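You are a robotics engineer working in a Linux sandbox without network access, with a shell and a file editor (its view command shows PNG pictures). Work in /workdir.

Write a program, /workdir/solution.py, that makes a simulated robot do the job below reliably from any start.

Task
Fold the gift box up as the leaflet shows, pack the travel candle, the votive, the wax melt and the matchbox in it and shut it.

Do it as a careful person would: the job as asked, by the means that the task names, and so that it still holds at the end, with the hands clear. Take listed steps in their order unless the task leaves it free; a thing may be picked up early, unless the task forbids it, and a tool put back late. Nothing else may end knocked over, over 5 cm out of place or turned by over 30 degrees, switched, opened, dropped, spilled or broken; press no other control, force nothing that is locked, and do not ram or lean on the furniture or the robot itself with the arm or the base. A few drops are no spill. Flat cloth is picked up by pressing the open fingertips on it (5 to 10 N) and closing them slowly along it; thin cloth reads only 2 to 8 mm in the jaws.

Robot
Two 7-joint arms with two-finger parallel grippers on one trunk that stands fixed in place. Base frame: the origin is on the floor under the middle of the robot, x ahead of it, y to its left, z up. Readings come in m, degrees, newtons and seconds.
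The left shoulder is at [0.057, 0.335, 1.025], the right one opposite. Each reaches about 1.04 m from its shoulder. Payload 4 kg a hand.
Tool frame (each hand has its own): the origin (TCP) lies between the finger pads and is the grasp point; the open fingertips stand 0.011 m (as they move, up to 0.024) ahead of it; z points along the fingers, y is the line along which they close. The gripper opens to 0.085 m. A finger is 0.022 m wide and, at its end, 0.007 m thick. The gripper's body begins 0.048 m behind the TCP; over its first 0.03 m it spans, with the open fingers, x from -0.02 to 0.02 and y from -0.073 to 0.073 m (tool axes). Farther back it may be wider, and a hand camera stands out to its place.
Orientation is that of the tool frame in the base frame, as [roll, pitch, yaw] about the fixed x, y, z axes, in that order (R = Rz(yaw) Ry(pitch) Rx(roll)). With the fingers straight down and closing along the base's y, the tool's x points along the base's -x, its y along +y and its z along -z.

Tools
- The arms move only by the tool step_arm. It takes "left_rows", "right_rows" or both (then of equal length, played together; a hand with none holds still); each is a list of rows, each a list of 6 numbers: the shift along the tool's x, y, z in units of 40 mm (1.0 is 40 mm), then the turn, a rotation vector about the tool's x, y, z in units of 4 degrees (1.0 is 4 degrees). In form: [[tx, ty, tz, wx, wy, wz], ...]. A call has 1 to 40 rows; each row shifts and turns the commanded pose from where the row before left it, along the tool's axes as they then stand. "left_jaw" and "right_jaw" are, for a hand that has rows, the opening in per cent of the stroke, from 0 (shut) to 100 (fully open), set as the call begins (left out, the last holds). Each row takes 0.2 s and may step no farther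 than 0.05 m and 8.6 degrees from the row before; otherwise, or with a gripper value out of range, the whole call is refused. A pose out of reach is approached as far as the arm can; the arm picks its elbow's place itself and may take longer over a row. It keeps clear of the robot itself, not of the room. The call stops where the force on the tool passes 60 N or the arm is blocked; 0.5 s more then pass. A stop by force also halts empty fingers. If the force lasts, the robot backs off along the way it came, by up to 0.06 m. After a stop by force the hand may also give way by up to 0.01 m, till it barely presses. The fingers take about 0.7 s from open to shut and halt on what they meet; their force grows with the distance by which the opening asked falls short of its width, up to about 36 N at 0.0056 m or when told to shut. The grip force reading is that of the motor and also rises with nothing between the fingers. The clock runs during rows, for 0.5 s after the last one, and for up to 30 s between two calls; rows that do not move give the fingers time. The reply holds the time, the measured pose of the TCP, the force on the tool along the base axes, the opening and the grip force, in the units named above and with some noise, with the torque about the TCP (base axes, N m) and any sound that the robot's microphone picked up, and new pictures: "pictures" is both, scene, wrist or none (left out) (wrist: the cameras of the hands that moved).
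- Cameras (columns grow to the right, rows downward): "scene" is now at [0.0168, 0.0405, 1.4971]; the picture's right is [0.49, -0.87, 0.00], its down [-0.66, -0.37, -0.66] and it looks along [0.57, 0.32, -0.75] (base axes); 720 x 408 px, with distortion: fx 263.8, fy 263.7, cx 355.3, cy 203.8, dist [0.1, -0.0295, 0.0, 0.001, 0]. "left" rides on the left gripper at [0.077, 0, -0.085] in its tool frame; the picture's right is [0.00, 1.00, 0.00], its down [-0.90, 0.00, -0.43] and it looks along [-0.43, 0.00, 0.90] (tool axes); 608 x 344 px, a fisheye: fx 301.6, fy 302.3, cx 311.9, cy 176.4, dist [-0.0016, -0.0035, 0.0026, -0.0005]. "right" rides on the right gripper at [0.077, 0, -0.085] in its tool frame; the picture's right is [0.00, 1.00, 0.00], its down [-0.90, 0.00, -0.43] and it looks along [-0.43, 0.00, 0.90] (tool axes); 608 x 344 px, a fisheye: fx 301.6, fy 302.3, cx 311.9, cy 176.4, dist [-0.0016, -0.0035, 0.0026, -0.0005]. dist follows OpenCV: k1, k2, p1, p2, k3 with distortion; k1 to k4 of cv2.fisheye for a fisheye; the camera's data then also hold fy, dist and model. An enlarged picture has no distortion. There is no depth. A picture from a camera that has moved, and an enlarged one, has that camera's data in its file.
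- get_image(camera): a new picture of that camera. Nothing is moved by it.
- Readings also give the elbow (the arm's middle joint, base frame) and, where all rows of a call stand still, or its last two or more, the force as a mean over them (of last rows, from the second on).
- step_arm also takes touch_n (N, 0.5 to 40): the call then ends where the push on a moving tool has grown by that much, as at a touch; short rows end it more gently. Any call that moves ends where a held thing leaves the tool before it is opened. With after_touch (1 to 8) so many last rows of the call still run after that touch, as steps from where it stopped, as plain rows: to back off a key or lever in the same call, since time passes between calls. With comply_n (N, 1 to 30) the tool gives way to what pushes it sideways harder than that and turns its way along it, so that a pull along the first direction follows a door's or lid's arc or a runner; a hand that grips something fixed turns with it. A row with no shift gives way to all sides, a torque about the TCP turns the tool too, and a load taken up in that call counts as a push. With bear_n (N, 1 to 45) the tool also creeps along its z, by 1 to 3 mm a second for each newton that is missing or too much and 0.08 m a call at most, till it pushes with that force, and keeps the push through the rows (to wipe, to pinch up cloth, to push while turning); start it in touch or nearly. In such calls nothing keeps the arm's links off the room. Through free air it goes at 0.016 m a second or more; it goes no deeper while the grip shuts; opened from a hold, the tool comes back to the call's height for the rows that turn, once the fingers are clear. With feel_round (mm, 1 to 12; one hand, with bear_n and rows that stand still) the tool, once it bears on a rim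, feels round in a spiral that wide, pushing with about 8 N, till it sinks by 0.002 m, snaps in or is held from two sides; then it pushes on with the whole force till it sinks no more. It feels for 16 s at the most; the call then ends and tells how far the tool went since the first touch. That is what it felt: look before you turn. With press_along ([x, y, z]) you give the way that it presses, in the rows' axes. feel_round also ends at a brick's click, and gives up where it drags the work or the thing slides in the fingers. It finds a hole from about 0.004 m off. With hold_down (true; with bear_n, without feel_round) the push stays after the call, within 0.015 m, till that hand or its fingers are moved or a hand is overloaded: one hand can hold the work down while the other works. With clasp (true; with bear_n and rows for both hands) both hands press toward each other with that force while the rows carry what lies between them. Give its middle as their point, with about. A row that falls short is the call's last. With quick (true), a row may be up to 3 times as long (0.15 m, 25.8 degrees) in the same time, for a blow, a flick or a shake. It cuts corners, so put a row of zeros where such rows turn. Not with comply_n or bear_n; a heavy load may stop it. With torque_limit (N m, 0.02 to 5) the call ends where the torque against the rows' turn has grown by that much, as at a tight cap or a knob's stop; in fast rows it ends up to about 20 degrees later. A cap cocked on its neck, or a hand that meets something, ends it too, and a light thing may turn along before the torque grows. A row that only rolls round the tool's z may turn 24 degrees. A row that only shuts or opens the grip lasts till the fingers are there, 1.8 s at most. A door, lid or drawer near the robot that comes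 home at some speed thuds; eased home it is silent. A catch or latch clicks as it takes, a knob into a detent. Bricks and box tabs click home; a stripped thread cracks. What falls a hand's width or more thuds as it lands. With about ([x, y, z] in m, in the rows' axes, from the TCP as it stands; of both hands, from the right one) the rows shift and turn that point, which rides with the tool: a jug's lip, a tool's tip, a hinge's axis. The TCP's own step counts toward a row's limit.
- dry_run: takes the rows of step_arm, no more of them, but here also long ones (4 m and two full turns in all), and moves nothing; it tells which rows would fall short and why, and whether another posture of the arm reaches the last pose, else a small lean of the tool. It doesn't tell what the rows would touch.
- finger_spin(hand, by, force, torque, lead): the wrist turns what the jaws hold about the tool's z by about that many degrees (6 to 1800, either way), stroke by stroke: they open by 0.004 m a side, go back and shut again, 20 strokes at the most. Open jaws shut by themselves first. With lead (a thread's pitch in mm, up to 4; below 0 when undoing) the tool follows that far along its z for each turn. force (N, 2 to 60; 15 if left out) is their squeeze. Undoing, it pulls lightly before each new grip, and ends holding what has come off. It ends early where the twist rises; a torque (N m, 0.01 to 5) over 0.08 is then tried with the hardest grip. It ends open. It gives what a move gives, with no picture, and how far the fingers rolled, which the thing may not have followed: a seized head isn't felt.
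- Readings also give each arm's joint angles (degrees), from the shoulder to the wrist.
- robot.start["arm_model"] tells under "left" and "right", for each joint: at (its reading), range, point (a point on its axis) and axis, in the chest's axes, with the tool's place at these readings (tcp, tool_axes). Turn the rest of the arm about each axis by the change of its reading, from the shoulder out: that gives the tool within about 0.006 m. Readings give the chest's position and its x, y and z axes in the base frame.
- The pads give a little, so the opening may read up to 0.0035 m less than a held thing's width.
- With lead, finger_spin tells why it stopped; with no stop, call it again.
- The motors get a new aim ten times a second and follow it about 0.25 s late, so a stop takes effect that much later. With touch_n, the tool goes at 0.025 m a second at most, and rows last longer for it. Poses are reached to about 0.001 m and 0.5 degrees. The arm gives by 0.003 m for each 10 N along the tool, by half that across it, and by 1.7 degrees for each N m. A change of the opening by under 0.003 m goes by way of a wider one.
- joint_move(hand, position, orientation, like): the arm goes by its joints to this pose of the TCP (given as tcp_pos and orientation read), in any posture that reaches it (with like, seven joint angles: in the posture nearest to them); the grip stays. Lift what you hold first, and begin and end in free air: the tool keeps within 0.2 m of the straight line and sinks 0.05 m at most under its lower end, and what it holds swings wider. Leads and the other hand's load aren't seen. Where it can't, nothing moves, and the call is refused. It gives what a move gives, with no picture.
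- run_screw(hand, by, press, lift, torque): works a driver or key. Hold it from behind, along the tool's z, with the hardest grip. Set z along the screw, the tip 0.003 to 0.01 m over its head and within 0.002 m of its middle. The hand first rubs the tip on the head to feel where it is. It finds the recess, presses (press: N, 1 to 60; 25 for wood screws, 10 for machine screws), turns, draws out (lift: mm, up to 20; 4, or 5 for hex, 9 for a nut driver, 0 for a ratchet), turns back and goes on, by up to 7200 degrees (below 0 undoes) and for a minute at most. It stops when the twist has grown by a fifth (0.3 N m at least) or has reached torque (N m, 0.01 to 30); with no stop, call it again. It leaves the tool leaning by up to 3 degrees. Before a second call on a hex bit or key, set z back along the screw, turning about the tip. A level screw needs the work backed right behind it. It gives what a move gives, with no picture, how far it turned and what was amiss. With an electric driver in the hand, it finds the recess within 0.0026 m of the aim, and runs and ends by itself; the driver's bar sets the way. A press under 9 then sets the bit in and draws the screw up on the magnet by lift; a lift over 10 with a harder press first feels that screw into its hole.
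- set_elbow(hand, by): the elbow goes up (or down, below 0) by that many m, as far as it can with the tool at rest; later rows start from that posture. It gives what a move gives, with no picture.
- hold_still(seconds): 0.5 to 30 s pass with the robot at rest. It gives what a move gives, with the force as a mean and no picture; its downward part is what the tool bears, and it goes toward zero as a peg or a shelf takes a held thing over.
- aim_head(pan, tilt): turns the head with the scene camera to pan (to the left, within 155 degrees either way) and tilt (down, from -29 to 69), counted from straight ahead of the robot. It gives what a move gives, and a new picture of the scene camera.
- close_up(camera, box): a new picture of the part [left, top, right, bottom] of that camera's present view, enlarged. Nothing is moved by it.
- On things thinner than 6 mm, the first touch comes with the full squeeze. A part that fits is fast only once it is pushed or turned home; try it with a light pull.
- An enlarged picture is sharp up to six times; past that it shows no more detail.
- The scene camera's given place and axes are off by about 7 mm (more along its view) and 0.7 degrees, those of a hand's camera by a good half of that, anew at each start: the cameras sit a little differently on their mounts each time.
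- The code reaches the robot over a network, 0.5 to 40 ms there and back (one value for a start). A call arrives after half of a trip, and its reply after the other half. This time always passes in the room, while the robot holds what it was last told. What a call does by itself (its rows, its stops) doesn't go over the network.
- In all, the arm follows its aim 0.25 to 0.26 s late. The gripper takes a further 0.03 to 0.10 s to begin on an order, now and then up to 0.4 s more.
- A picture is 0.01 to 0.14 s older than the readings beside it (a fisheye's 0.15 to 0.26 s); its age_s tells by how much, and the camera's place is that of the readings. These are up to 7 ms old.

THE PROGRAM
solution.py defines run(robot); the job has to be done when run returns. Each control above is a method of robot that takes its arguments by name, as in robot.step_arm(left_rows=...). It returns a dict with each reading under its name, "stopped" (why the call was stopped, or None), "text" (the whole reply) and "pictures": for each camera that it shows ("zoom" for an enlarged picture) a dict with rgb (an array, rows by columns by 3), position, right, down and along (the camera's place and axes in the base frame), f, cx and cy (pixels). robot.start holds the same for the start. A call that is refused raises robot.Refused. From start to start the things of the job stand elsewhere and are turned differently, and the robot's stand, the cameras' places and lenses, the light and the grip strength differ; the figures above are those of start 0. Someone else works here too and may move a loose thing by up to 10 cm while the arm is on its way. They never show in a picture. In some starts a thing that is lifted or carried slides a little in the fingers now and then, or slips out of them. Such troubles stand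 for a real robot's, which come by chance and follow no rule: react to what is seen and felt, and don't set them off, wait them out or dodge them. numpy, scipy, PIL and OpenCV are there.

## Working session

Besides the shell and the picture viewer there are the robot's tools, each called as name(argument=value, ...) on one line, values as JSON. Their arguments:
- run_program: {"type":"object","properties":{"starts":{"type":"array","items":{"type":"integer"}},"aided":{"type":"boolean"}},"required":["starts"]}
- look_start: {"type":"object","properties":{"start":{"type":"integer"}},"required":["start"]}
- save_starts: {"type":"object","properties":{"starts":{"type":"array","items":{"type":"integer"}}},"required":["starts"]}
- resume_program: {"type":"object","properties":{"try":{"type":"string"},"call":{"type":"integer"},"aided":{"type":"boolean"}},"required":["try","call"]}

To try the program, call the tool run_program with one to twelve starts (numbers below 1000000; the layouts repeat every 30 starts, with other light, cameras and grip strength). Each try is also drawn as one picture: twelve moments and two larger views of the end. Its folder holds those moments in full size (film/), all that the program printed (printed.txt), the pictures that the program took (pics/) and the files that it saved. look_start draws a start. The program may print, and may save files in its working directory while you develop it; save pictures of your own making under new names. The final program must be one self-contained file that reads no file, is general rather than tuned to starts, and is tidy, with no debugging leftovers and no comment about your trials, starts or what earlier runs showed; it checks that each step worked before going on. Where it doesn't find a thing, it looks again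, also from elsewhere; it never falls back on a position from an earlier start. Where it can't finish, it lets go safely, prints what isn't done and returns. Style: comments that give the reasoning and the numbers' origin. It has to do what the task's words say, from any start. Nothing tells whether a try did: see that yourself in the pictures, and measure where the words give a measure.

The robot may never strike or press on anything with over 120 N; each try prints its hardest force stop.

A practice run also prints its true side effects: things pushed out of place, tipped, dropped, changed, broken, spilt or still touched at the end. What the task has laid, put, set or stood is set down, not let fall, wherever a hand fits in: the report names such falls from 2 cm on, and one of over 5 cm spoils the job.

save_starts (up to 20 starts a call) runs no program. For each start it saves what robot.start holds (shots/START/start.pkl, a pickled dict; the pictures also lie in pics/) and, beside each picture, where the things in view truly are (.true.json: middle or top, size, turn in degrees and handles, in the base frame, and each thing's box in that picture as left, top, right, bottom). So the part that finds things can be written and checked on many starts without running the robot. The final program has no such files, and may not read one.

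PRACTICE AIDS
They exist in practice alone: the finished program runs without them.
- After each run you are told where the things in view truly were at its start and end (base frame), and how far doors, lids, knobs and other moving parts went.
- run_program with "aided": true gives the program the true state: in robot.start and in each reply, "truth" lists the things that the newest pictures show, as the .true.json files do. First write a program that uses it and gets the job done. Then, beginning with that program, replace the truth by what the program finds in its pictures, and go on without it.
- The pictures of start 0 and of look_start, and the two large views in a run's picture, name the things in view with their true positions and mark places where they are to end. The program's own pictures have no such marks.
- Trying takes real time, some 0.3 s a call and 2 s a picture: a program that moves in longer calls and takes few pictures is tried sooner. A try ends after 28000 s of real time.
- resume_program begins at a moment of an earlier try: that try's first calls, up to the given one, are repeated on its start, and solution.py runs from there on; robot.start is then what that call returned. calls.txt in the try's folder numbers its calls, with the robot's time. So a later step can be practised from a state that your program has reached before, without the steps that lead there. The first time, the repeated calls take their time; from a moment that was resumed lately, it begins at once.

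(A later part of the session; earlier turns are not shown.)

```bash
cd /workdir; cat > F <<'EOF'
#!/bin/bash
# front traces
for s in "$@"; do ./L $s 6 | sed '/STEP 7/,$d' | sed -n '1p;/ hold /,$p' | grep -av "lift_edge\|release" | sed 's/^\[[0-9]* [0-9]*s\] //;s/ back=[0-9/]*//;s/LBE=[0-9/]*//;s/RBE=[0-9/]*//;s/the commanded pose.*//;s/ box .*//;s/front=/f/;s/top=/t/;s/inner=/i/;s/base=/b/;s/=//g' | cut -c1-150; done
EOF
chmod +x F; ./F 61 63 66 67 75 64
```

```text
/workdir/runs/071_start61
hold 5.3s worker left cam (-90, -180 margin 16 holder [0.7 25.7 6.9] [11.7 -25.4 -104.9] [-0.4 0.3 21.6]
split:2259 L[2 -156.8 4.4]F[0 1 1] R[2.1 24 6.6]F[1 -1 29] w0.0,0.0 g20 b0 f0 t-0 i-0 LS86 RS83 LFE92 RFE91
split:2259 L[1.2 -153.4 3.5]F[0 1 0] R[1.7 23.5 6.3]F[-0 1 29] w0.0,0.0 g19 b0 f1 t25 i5 LS86 RS83 LFE92 RFE91
split:2257 L[0.2 -126.2 30.3]F[2 -3 -1] R[1.6 23.5 6.3]F[1 1 29] w0.0,0.0 g15 b0 f12 t46 i11 LS86 RS83 LFE92 RFE91
split:2257 L[0.2 -99.1 51.5]F[-0 -3 1] R[1.6 23.5 6.3]F[1 -0 28] w0.0,0.0 g15 b0 f41 t48 i11 LS86 RS83 LFE92 RFE91
split:2257 L[0.2 -69.1 57.5]F[-0 -2 2] R[1.6 23.5 6.3]F[1 2 29] w0.0,0.0 g16 b0 f74 t46 i10 LS86 RS83 LFE92 RFE91
split:2257 L[0.1 -50.7 49.3]F[-0 -0 5] R[1.6 23.5 6.3]F[0 2 28] w0.0,0.0 g15 b0 f91 t54 i12 LS86 RS83 LFE92 RFE95
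split:2259 L[0.1 -47.7 39.9]F[0 -1 4] R[1.6 23.5 6.3]F[0 2 29] w0.0,0.0 g15 b0 f91 t73 i15 LS86 RS85 LFE94 RFE98
split:2259 L[-0.4 -45.7 39.5]F[-0 -1 5] R[1.6 23.5 6.3]F[1 1 30] w0.0,0.0 g16 b0 f88 t79 i12 LS87 RS86 LFE91 RFE94
split:2259 L[-0.3 -50.3 7]F[-1 1 4] R[1.6 23.5 6.3]F[1 1 30] w30.6,0.0 g2 b0 f91 t98 i41 LS91 RS91 LFE93 RFE94
press:776 L[0.1 -50.9 2.3]F[-1 3 4] R[1.6 23.5 6.3]F[1 1 29] w30.6,0.0 g2 b0 f90 t98 i42 LS91 RS91 LFE92 RFE92
split:2259 L[0.2 -52 2.1]F[-4 6 6] R[1.6 23.4 6.3]F[-0 -0 29] w28.8,0.0 g15 b0 f88 t97 i48 LS90 RS91 LFE89 RFE89
split:2259 L[0.4 -59.3 2.7]F[-1 4 6] R[1.9 24.2 6.3]F[1 1 29] w12.2,0.0 g10 b0 f89 t71 i105 LS87 RS88 LFE89 RFE89
split:2259 L[-21.3 -61.3 5.4]F[2 4 1] R[1.9 23.3 6.3]F[-1 -0 28] w13.2,0.0 g2 b0 f89 t71 i105 LS87 RS87 LFE89 RFE89
work:1290 L[-21.5 -61.1 5.3]F[2 3 1] R[1.8 23.2 6.3]F[-1 -0 28] w10.4,0.0 g8 b0 f90 t72 i108 LS87 RS87 LFE90 RFE90
travel:954 L[-22.6 -61.4 5.1]F[0 -1 0] R[52.1 -53.7 65.9]F[0 1 -0] w9.4,0.0 g3 b0 f90 t77 i103 LS88 RS88 LFE89 RFE89
press_home:1302 L[-22.7 -61.4 5.1]F[0 -1 1] R[51.1 -54.7 42]F[0 1 1] w9.4,0.0 g3 b0 f90 t77 i103 LS88 RS88 LFE89 RFE89
heard: click, click
press:776 L[-22.7 -61.4 5.1]F[-1 -0 -0] R[51 -54.4 41.3]F[0 1 15] w9.4,0.0 g3 b0 f89 t82 i99 LS88 RS88 LFE89 RFE89
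press:776 L[-22.6 -61.3 5.1]F[-1 0 -0] R[51.2 -54.5 40.2]F[1 2 30] w9.4,0.0 g3 b0 f90 t92 i89 LS89 RS89 LFE90 RFE90
press:776 L[-22.4 -60.3 5.1]F[-1 -0 -0] R[51.5 -53.1 39.9]F[1 1 42] w9.4,0.0 g3 b0 f90 t95 i86 LS90 RS90 LFE90 RFE90
press_home:1305 L[-22.7 -61.2 5.3]F[-1 0 -0] R[60.1 -49.4 50.8]F[-1 -0 0] w9.4,0.0 g3 b0 f89 t95 i86 LS90 RS90 LFE89 RFE89
press_home:1305 L[-22.7 -61.4 5.2]F[-1 0 1] R[59.3 -48.7 80.4]F[0 -1 -0] w9.4,0.0 g3 b0 f89 t95 i86 LS90 RS90 LFE89 RFE89
work:1292 L[-22.5 -60.4 6]F[-0 0 -0] R[59.6 -47.7 80]F[0 0 0] w30.2,0.0 g0 b0 f89 t93 i86 LS90 RS90 LFE89 RFE89
split:2259 L[-24.1 -62.2 64.1]F[1 -0 -0] R[59.5 -47.7 80]F[0 1 1] w30.2,0.0 g0 b0 f89 t93 i86 LS90 RS90 LFE89 RFE89
look3 0.85 at [481 52 195] err [-1.1 0.9] -0.3 f88 t87/93 i92/86 LS82/90 LFE89  RS89 RFE89 
ALL DONE
/workdir/runs/071_start63
hold 0.9s worker left cam (-90, -180 margin 16 holder [12.4 27.6 7.4] [3.3 -35.7 45.1] [1.5 0.5 21.1]
split:2259 L[2.4 -155.7 5.7]F[1 -0 -1] R[14.5 26.1 6.9]F[-2 -0 28] w0.1,0.0 g18 b0 f0 t-0 i-0 LS85 RS81 LFE91 RFE91
split:2259 L[2.3 -153.9 4.2]F[1 -0 -0] R[14.4 26 6.9]F[-0 3 28] w0.1,0.0 g18 b0 f1 t27 i3 LS85 RS81 LFE91 RFE91
split:2257 L[1.8 -125.1 29.2]F[1 -3 0] R[14.4 26 6.9]F[-1 3 29] w0.1,0.0 g14 b0 f12 t50 i8 LS85 RS81 LFE91 RFE91
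split:2257 L[1.8 -99 50.2]F[1 -3 1] R[14.4 26 6.9]F[-1 2 28] w0.1,0.0 g14 b0 f40 t53 i9 LS85 RS81 LFE91 RFE91
split:2257 L[1.6 -68.3 55.9]F[-0 -1 2] R[14.4 26 6.9]F[-1 2 28] w0.1,0.0 g14 b0 f74 t50 i9 LS85 RS81 LFE91 RFE91
split:2257 L[1.6 -50.2 47.9]F[0 -2 4] R[14.5 25.9 6.9]F[-0 3 28] w0.1,0.0 g14 b0 f91 t58 i10 LS85 RS82 LFE96 RFE98
split:2259 L[1.5 -47.4 39.3]F[1 -3 7] R[14.5 25.9 6.9]F[-1 2 28] w0.1,0.0 g14 b0 f92 t73 i15 LS84 RS84 LFE105 RFE103
split:2259 L[0.6 -43.6 39.2]F[-2 1 6] R[14.5 25.8 6.9]F[-1 2 28] w0.1,0.0 g14 b0 f87 t80 i13 LS85 RS85 LFE98 RFE97
split:2259 L[0.1 -48.4 9.5]F[-1 1 9] R[14.5 25.8 6.9]F[-1 2 29] w38.5,0.0 g2 b0 f91 t97 i45 LS91 RS91 LFE94 RFE94
press:776 L[0.1 -48.5 9.4]F[-1 1 9] R[14.5 25.8 6.9]F[-1 2 28] w38.5,0.0 g2 b0 f91 t97 i45 LS91 RS91 LFE93 RFE93
split:2259 L[0.1 -51.1 3.8]F[-2 6 8] R[14.5 25.7 7]F[-1 2 28] w36.4,0.0 g3 b0 f91 t97 i55 LS91 RS91 LFE90 RFE90
split:2259 L[-0.2 -52.4 3.6]F[-3 11 5] R[14.9 26.2 7]F[-1 0 28] w36.0,0.0 g2 b0 f88 t97 i58 LS91 RS91 LFE89 RFE89
work:1292 L[-0.1 -46.4 9.1]F[1 3 6] R[15 26 7]F[-1 0 28] w37.1,0.0 g1 b0 f87 t97 i42 LS91 RS91 LFE89 RFE89
STOP stopped in row 4 (left hand: the held thing left the tool; 
split:2259 L[-25.7 -55.7 67.6]F[-1 0 0] R[15 28.1 7.2]F[-2 -5 27] w30.4,0.0 g0 b0 f52 t57 i29 LS85 RS85 LFE91 RFE91
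split:2259 L[-25.7 -55.7 67.6]F[-1 0 0] R[15 28.1 7.2]F[-2 -5 27] w30.4,0.0 g0 b0 f52 t57 i29 LS85 RS85 LFE91 RFE91
look3 0.89 at [470 51 195] err [-2.3 1.2] -0.0 f54 t59 i35/29 LS80/85 LFE94/91  RS90/85 RFE91 
FAILED Failed('one try only' once:2263 < fold_next:2091 < attempt:2100 < run:2220
/workdir/runs/071_start66
hold 0.8s worker left cam (90, 180 margin 6 holder [8.1 29.9 8] [-35.5 4.5 213] [0.6 -0.7 19.5]
split:2259 L[1.3 -153.4 4.8]F[-0 -0 -0] R[8 29.6 7.7]F[-2 0 26] w0.0,0.0 g22 b0 f0 t-0 i-0 LS82 RS84 LFE91 RFE93
split:2259 L[-0.2 -151.2 3.9]F[-0 1 -1] R[8.1 29.3 7.7]F[-0 2 27] w0.0,0.0 g22 b0 f1 t25 i2 LS82 RS84 LFE91 RFE93
split:2257 L[-0.9 -125.9 29.9]F[-0 -2 -1] R[8.1 29.3 7.7]F[-0 2 27] w0.0,0.0 g21 b0 f13 t47 i8 LS82 RS84 LFE91 RFE93
split:2257 L[-0.4 -98.1 50.7]F[1 -3 1] R[8 29.3 7.7]F[-1 2 27] w0.0,0.0 g21 b0 f43 t48 i9 LS82 RS83 LFE91 RFE93
split:2257 L[-0.6 -67 56.3]F[-2 -2 2] R[8.1 29.4 7.7]F[-1 2 27] w0.0,0.0 g22 b0 f78 t45 i8 LS82 RS83 LFE91 RFE93
split:2257 L[0.1 -50.7 47.7]F[1 -2 3] R[8.2 29.3 7.7]F[-0 2 28] w0.0,0.0 g22 b0 f92 t58 i10 LS82 RS83 LFE100 RFE102
split:2259 L[-0.1 -48 40.1]F[1 -2 6] R[8.2 29.3 7.7]F[-1 3 27] w0.0,0.0 g21 b0 f92 t71 i16 LS83 RS83 LFE104 RFE104
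split:2259 L[-0.4 -46 40.1]F[-1 0 7] R[8.1 29.2 7.7]F[-1 1 28] w0.0,0.0 g22 b0 f91 t71 i15 LS83 RS83 LFE103 RFE103
split:2259 L[-0.2 -51.4 13.1]F[6 -1 17] R[7.4 29.4 7.7]F[-1 1 26] w36.3,0.0 g14 b0 f89 t60 i101 LS85 RS84 LFE90 RFE90
STOP stopped in row 4 (left hand: the held thing left the tool; 
press:776 L[-0.8 -54.5 6.9]F[-1 -5 6] R[6.9 29.4 7.8]F[-2 2 27] w34.9,0.0 g12 b0 f83 t21 i59 LS84 RS85 LFE91 RFE90
press:776 L[-0.8 -54.5 6.9]F[-1 -5 6] R[6.9 29.4 7.8]F[-2 2 27] w34.9,0.0 g12 b0 f85 t22 i55 LS84 RS85 LFE91 RFE90
split:2259 L[-0.6 -56 6.1]F[3 -5 12] R[6.9 29.4 7.8]F[-2 1 27] w31.7,0.0 g14 b0 f84 t14 i62 LS84 RS85 LFE91 RFE90
split:2259 L[-1 -60.6 5.4]F[2 -4 8] R[7 29.4 7.8]F[-2 2 27] w30.7,0.0 g13 b0 f77 t16 i67 LS84 RS85 LFE91 RFE90
work:1292 L[-0.7 -60.7 5.8]F[-1 -1 -0] R[7 29.4 7.8]F[-2 2 27] w31.6,0.0 g3 b0 f71 t30 i54 LS84 RS85 LFE91 RFE90
STOP stopped in row 3 (left hand: the held thing left the tool; 
split:2259 L[-27.1 -62.1 69.4]F[0 0 0] R[6.9 28.8 7.8]F[-2 2 27] w30.0,0.0 g0 b0 f52 t29 i41 LS84 RS83 LFE91 RFE90
split:2259 L[-27.1 -62.1 69.4]F[0 0 0] R[6.9 28.8 7.8]F[-2 2 27] w30.0,0.0 g0 b0 f52 t29 i41 LS84 RS83 LFE91 RFE90
look3 0.88 at [523 208 152] err [-0.8 2] 0.5 f54/51 t55/29 i36/41 LS83 LFE91  RS85/82 RFE91 
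FAILED Failed('one try only' once:2263 < fold_next:2091 < attempt:2100 < run:2220
/workdir/runs/071_start67
hold 2.6s worker left cam (-90, -180 margin 16 holder [12.1 28 7.2] [2.7 -35.9 44.7] [4.1 1.2 22.2]
split:2259 L[-3.1 -158 6.6]F[-0 0 -0] R[11.7 27.2 7]F[-5 1 27] w0.0,0.0 g17 b0 f0 t-0 i-0 LS82 RS83 LFE91 RFE89
split:2259 L[-0.1 -152.3 4.1]F[-1 1 0] R[12.4 27.4 6.8]F[-3 1 27] w0.0,0.0 g17 b0 f1 t25 i7 LS82 RS83 LFE91 RFE89
split:2257 L[-2.2 -125.1 32.1]F[-1 -3 -1] R[12.4 27.2 6.8]F[-2 4 27] w0.0,0.0 g17 b0 f13 t45 i13 LS82 RS83 LFE91 RFE89
split:2257 L[-0.9 -99.5 52.7]F[-1 -2 2] R[12.5 27.2 6.8]F[-3 4 28] w0.0,0.0 g17 b0 f38 t49 i14 LS82 RS83 LFE91 RFE89
split:2257 L[-1 -69.7 59]F[1 -0 1] R[12.5 27.2 6.8]F[-2 3 27] w0.0,0.0 g17 b0 f71 t46 i14 LS82 RS83 LFE91 RFE89
split:2257 L[-0.9 -49.9 50.5]F[1 0 4] R[12.5 27.2 6.8]F[-3 3 28] w0.0,0.0 g17 b0 f89 t53 i16 LS82 RS83 LFE93 RFE91
split:2259 L[-2.1 -47.3 41.3]F[1 2 4] R[11.7 27.4 6.8]F[-3 3 28] w0.0,0.0 g17 b0 f87 t71 i18 LS83 RS85 LFE96 RFE92
split:2259 L[-2.4 -46.9 40.1]F[-1 -0 4] R[11.6 27.3 6.8]F[-2 3 28] w0.0,0.0 g17 b0 f81 t80 i16 LS84 RS85 LFE90 RFE89
split:2259 L[-1.7 -51.1 9]F[-0 1 4] R[11.7 27.3 6.8]F[-2 4 28] w30.5,0.0 g0 b0 f91 t98 i43 LS91 RS91 LFE94 RFE94
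press:776 L[-0.7 -52.1 2.5]F[-0 3 3] R[11.7 27.2 6.8]F[-2 3 28] w30.7,0.0 g2 b0 f90 t98 i46 LS91 RS91 LFE93 RFE92
split:2259 L[-1 -52.4 2.5]F[-0 5 1] R[11.8 27.1 6.8]F[-2 2 28] w27.8,0.0 g10 b0 f88 t97 i50 LS90 RS91 LFE89 RFE89
split:2259 L[-0.7 -59.3 3.1]F[1 3 2] R[11.3 26.8 6.9]F[-2 1 27] w13.8,0.0 g12 b0 f89 t72 i101 LS88 RS88 LFE89 RFE89
work:1292 L[-1.4 -60.8 2.6]F[-0 2 2] R[11.3 26.8 6.9]F[-2 1 28] w30.3,0.0 g2 b0 f87 t73 i86 LS88 RS88 LFE89 RFE89
split:2259 L[-28.3 -62.6 66.8]F[-0 -0 -0] R[11.6 27.5 6.9]F[-3 1 28] w30.2,0.0 g0 b0 f51 t54 i51 LS84 RS86 LFE87 RFE87
look3 0.96 at [398 -99 195] err [-0.1 0.7] 0.1 f52 t63/54 i40/51 LS85 LFE89  RS85 RFE89 
FAILED Failed('one try only' once:2263 < fold_next:2091 < attempt:2100 < run:2220
/workdir/runs/071_start75
hold 36.8s worker left cam (-90, -180 margin 16 holder [-9.7 25.8 7.1] [6 -35.4 -30.9] [2.4 1.2 22.1]
split:2259 L[-0.4 -155.6 6.5]F[-0 0 1] R[-9.1 25.4 6.7]F[-3 -3 27] w0.1,0.2 g32 b0 f0 t-0 i-0 LS83 RS86 LFE91 RFE91
split:2259 L[-2.1 -154 3.4]F[1 0 -0] R[-9.7 25.7 6.8]F[-2 2 28] w0.1,0.2 g32 b0 f1 t21 i6 LS83 RS86 LFE91 RFE91
split:2257 L[-2.2 -126.1 30.4]F[-0 -2 0] R[-9.7 25.7 6.8]F[-1 2 29] w0.1,0.2 g32 b0 f12 t43 i15 LS83 RS86 LFE91 RFE91
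split:2257 L[-1.2 -99.4 51.4]F[0 -3 1] R[-9.7 25.7 6.8]F[-2 2 28] w0.1,0.2 g32 b0 f44 t42 i14 LS83 RS86 LFE91 RFE91
split:2257 L[-1.6 -68.3 57.2]F[-0 -1 3] R[-9.6 25.7 6.8]F[-1 1 28] w0.1,0.2 g32 b0 f78 t38 i12 LS83 RS86 LFE91 RFE91
split:2257 L[-1.5 -51.5 48.3]F[-0 -3 3] R[-9.6 25.7 6.8]F[-1 2 29] w0.1,0.2 g32 b0 f92 t52 i16 LS83 RS85 LFE99 RFE102
split:2259 L[-1.2 -47.5 39.6]F[-2 -3 6] R[-9.6 25.7 6.8]F[-2 2 28] w0.1,0.2 g32 b0 f92 t71 i18 LS84 RS85 LFE102 RFE103
split:2259 L[0.1 -45.1 39.4]F[-0 1 4] R[-9.6 25.7 6.8]F[-1 2 29] w0.1,0.2 g33 b0 f86 t78 i15 LS85 RS85 LFE95 RFE93
split:2259 L[-1.3 -47.2 11.7]F[-1 3 9] R[-9.6 25.7 6.8]F[-1 2 27] w33.2,0.2 g2 b0 f91 t97 i44 LS91 RS91 LFE93 RFE93
press:776 L[-1.3 -47.3 11.6]F[-1 3 9] R[-9.6 25.6 6.8]F[-1 2 28] w33.2,0.2 g2 b0 f91 t97 i44 LS91 RS91 LFE92 RFE92
split:2259 L[-1.4 -47.4 11.1]F[-0 10 20] R[-9.5 25.5 6.8]F[-3 2 28] w31.5,0.2 g19 b0 f90 t98 i46 LS91 RS91 LFE90 RFE90
split:2259 L[-1.4 -47.6 11]F[-1 16 16] R[-9.4 26.3 6.8]F[-1 0 27] w31.5,0.2 g19 b0 f88 t98 i47 LS91 RS91 LFE89 RFE89
work:1292 L[-0.9 -44.1 15.2]F[-0 3 4] R[-9.4 26.2 6.8]F[-1 -0 27] w32.5,0.2 g0 b0 f87 t97 i36 LS91 RS91 LFE89 RFE89
split:2259 L[-27.1 -62.5 63.4]F[0 -0 -0] R[-9.4 26.6 6.9]F[-1 -2 27] w29.6,0.2 g0 b0 f52 t57 i24 LS86 RS86 LFE89 RFE89
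look3 0.90 at [395 -174 179] err [0.6 0.4] -0.1 f54 t50/57 i31/24 LS84 LFE91  RS80/86 RFE92/89 
FAILED Failed('one try only' once:2263 < fold_next:2091 < attempt:2100 < run:2220
/workdir/runs/071_start64
hold 10.3s worker left cam (-90, -180 margin 16 holder [0.2 26.2 6.7] [12.2 -25.4 -104.9] [-0.7 0.5 20.1]
split:2259 L[-1.6 -155.4 5.8]F[0 0 -0] R[-1.3 26.5 6.3]F[0 -1 28] w0.0,0.0 g26 b0 f0 t-0 i-0 LS83 RS84 LFE91 RFE92
split:2259 L[-0.6 -153.6 3.8]F[-1 0 1] R[-0.9 26.6 6.3]F[1 2 28] w0.0,0.0 g26 b0 f1 t26 i3 LS83 RS84 LFE91 RFE92
split:2257 L[-1.5 -124 30]F[0 -2 -0] R[-0.9 26.6 6.3]F[2 2 28] w0.0,0.0 g25 b0 f12 t50 i9 LS83 RS84 LFE91 RFE92
split:2257 L[-1 -98.6 50.9]F[0 -3 0] R[-1 26.6 6.2]F[0 2 28] w0.0,0.0 g25 b0 f41 t50 i10 LS83 RS84 LFE91 RFE92
split:2257 L[-1.4 -68.2 57.5]F[-0 -2 1] R[-1 26.6 6.2]F[2 2 28] w0.0,0.0 g25 b0 f75 t45 i8 LS83 RS84 LFE91 RFE92
split:2257 L[-1.5 -50 48.8]F[1 -2 3] R[-1 26.6 6.2]F[1 1 28] w0.0,0.0 g25 b0 f91 t56 i10 LS83 RS84 LFE97 RFE98
split:2259 L[-1.8 -47.3 39.5]F[1 -2 7] R[-1 26.6 6.2]F[1 2 28] w0.0,0.0 g24 b0 f91 t72 i16 LS84 RS84 LFE101 RFE100
split:2259 L[-2.2 -44.6 38.9]F[1 -0 5] R[-1 26.5 6.2]F[1 1 28] w0.0,0.0 g25 b0 f91 t77 i11 LS86 RS86 LFE102 RFE102
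split:2259 L[-2.1 -50 6.5]F[-0 1 2] R[-1 26.5 6.2]F[1 2 28] w30.6,0.0 g3 b0 f91 t97 i42 LS91 RS91 LFE94 RFE94
press:776 L[-1.5 -49.9 2.4]F[-1 1 5] R[-1 26.5 6.2]F[1 2 28] w31.1,0.0 g3 b0 f90 t98 i42 LS91 RS91 LFE92 RFE93
split:2259 L[-1.5 -53.2 2.3]F[-3 2 7] R[-1 26.5 6.2]F[0 1 28] w25.3,0.0 g11 b0 f88 t97 i56 LS90 RS90 LFE90 RFE90
split:2259 L[-1.4 -60.9 2.8]F[-2 2 5] R[-1 26.3 6.2]F[1 1 28] w9.1,0.0 g24 b0 f90 t71 i109 LS87 RS87 LFE90 RFE90
split:2259 L[-27.3 -62.1 5.1]F[1 1 -1] R[-1.1 26.3 6.3]F[1 1 27] w13.2,0.0 g1 b0 f89 t78 i100 LS88 RS88 LFE89 RFE89
work:1290 L[-27.4 -61.1 5.5]F[0 3 -0] R[-1.1 26.2 6.3]F[1 1 28] w8.9,0.0 g7 b0 f90 t78 i102 LS88 RS88 LFE89 RFE89
travel:954 L[-27.2 -61.4 5.3]F[0 0 1] R[47.9 -54.5 65.2]F[0 -1 -0] w8.9,0.0 g6 b0 f90 t79 i101 LS88 RS88 LFE89 RFE89
press_home:1302 L[-27.2 -61.4 5.2]F[-0 -1 1] R[47.9 -54.9 41.8]F[0 0 1] w8.9,0.0 g6 b0 f90 t79 i101 LS88 RS88 LFE89 RFE89
heard: click, click
press:776 L[-27.3 -61.4 5.2]F[-1 -0 -0] R[48.3 -54.7 41.1]F[1 0 14] w8.9,0.0 g6 b0 f90 t81 i100 LS88 RS88 LFE89 RFE89
press:776 L[-27.3 -61.4 5.2]F[-1 -0 0] R[48.4 -54.3 40.2]F[0 0 29] w8.9,0.0 g7 b0 f90 t90 i90 LS89 RS89 LFE90 RFE90
press:776 L[-28.1 -61.2 5.2]F[-1 -0 0] R[47.5 -54.4 39.9]F[-0 1 42] w8.9,0.0 g6 b-1 f90 t94 i87 LS89 RS89 LFE90 RFE90
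press_home:1305 L[-27.4 -61.2 5.5]F[0 0 1] R[57 -46.8 46]F[-1 1 0] w9.9,0.0 g7 b0 f89 t94 i87 LS89 RS89 LFE89 RFE89
press_home:1305 L[-27.1 -61.3 5.4]F[-0 1 1] R[57.7 -47 78.4]F[-1 -0 -1] w9.9,0.0 g6 b0 f89 t94 i87 LS89 RS89 LFE89 RFE89
work:1292 L[-27.2 -61.4 6.1]F[0 -0 0] R[57.6 -47.1 78.9]F[-0 -0 0] w29.7,0.0 g0 b0 f89 t92 i87 LS89 RS89 LFE89 RFE89
split:2259 L[-27.6 -61.5 65.5]F[-1 -0 -0] R[57.6 -47.1 78.9]F[1 -0 -0] w29.7,0.0 g0 b0 f89 t92 i87 LS89 RS89 LFE89 RFE89
look3 0.98 at [497 150 195] err [-0.2 1.7] -0.4 f90 t87/92 i92/87 LS90 LFE89  RS89 RFE89 
ALL DONE
```

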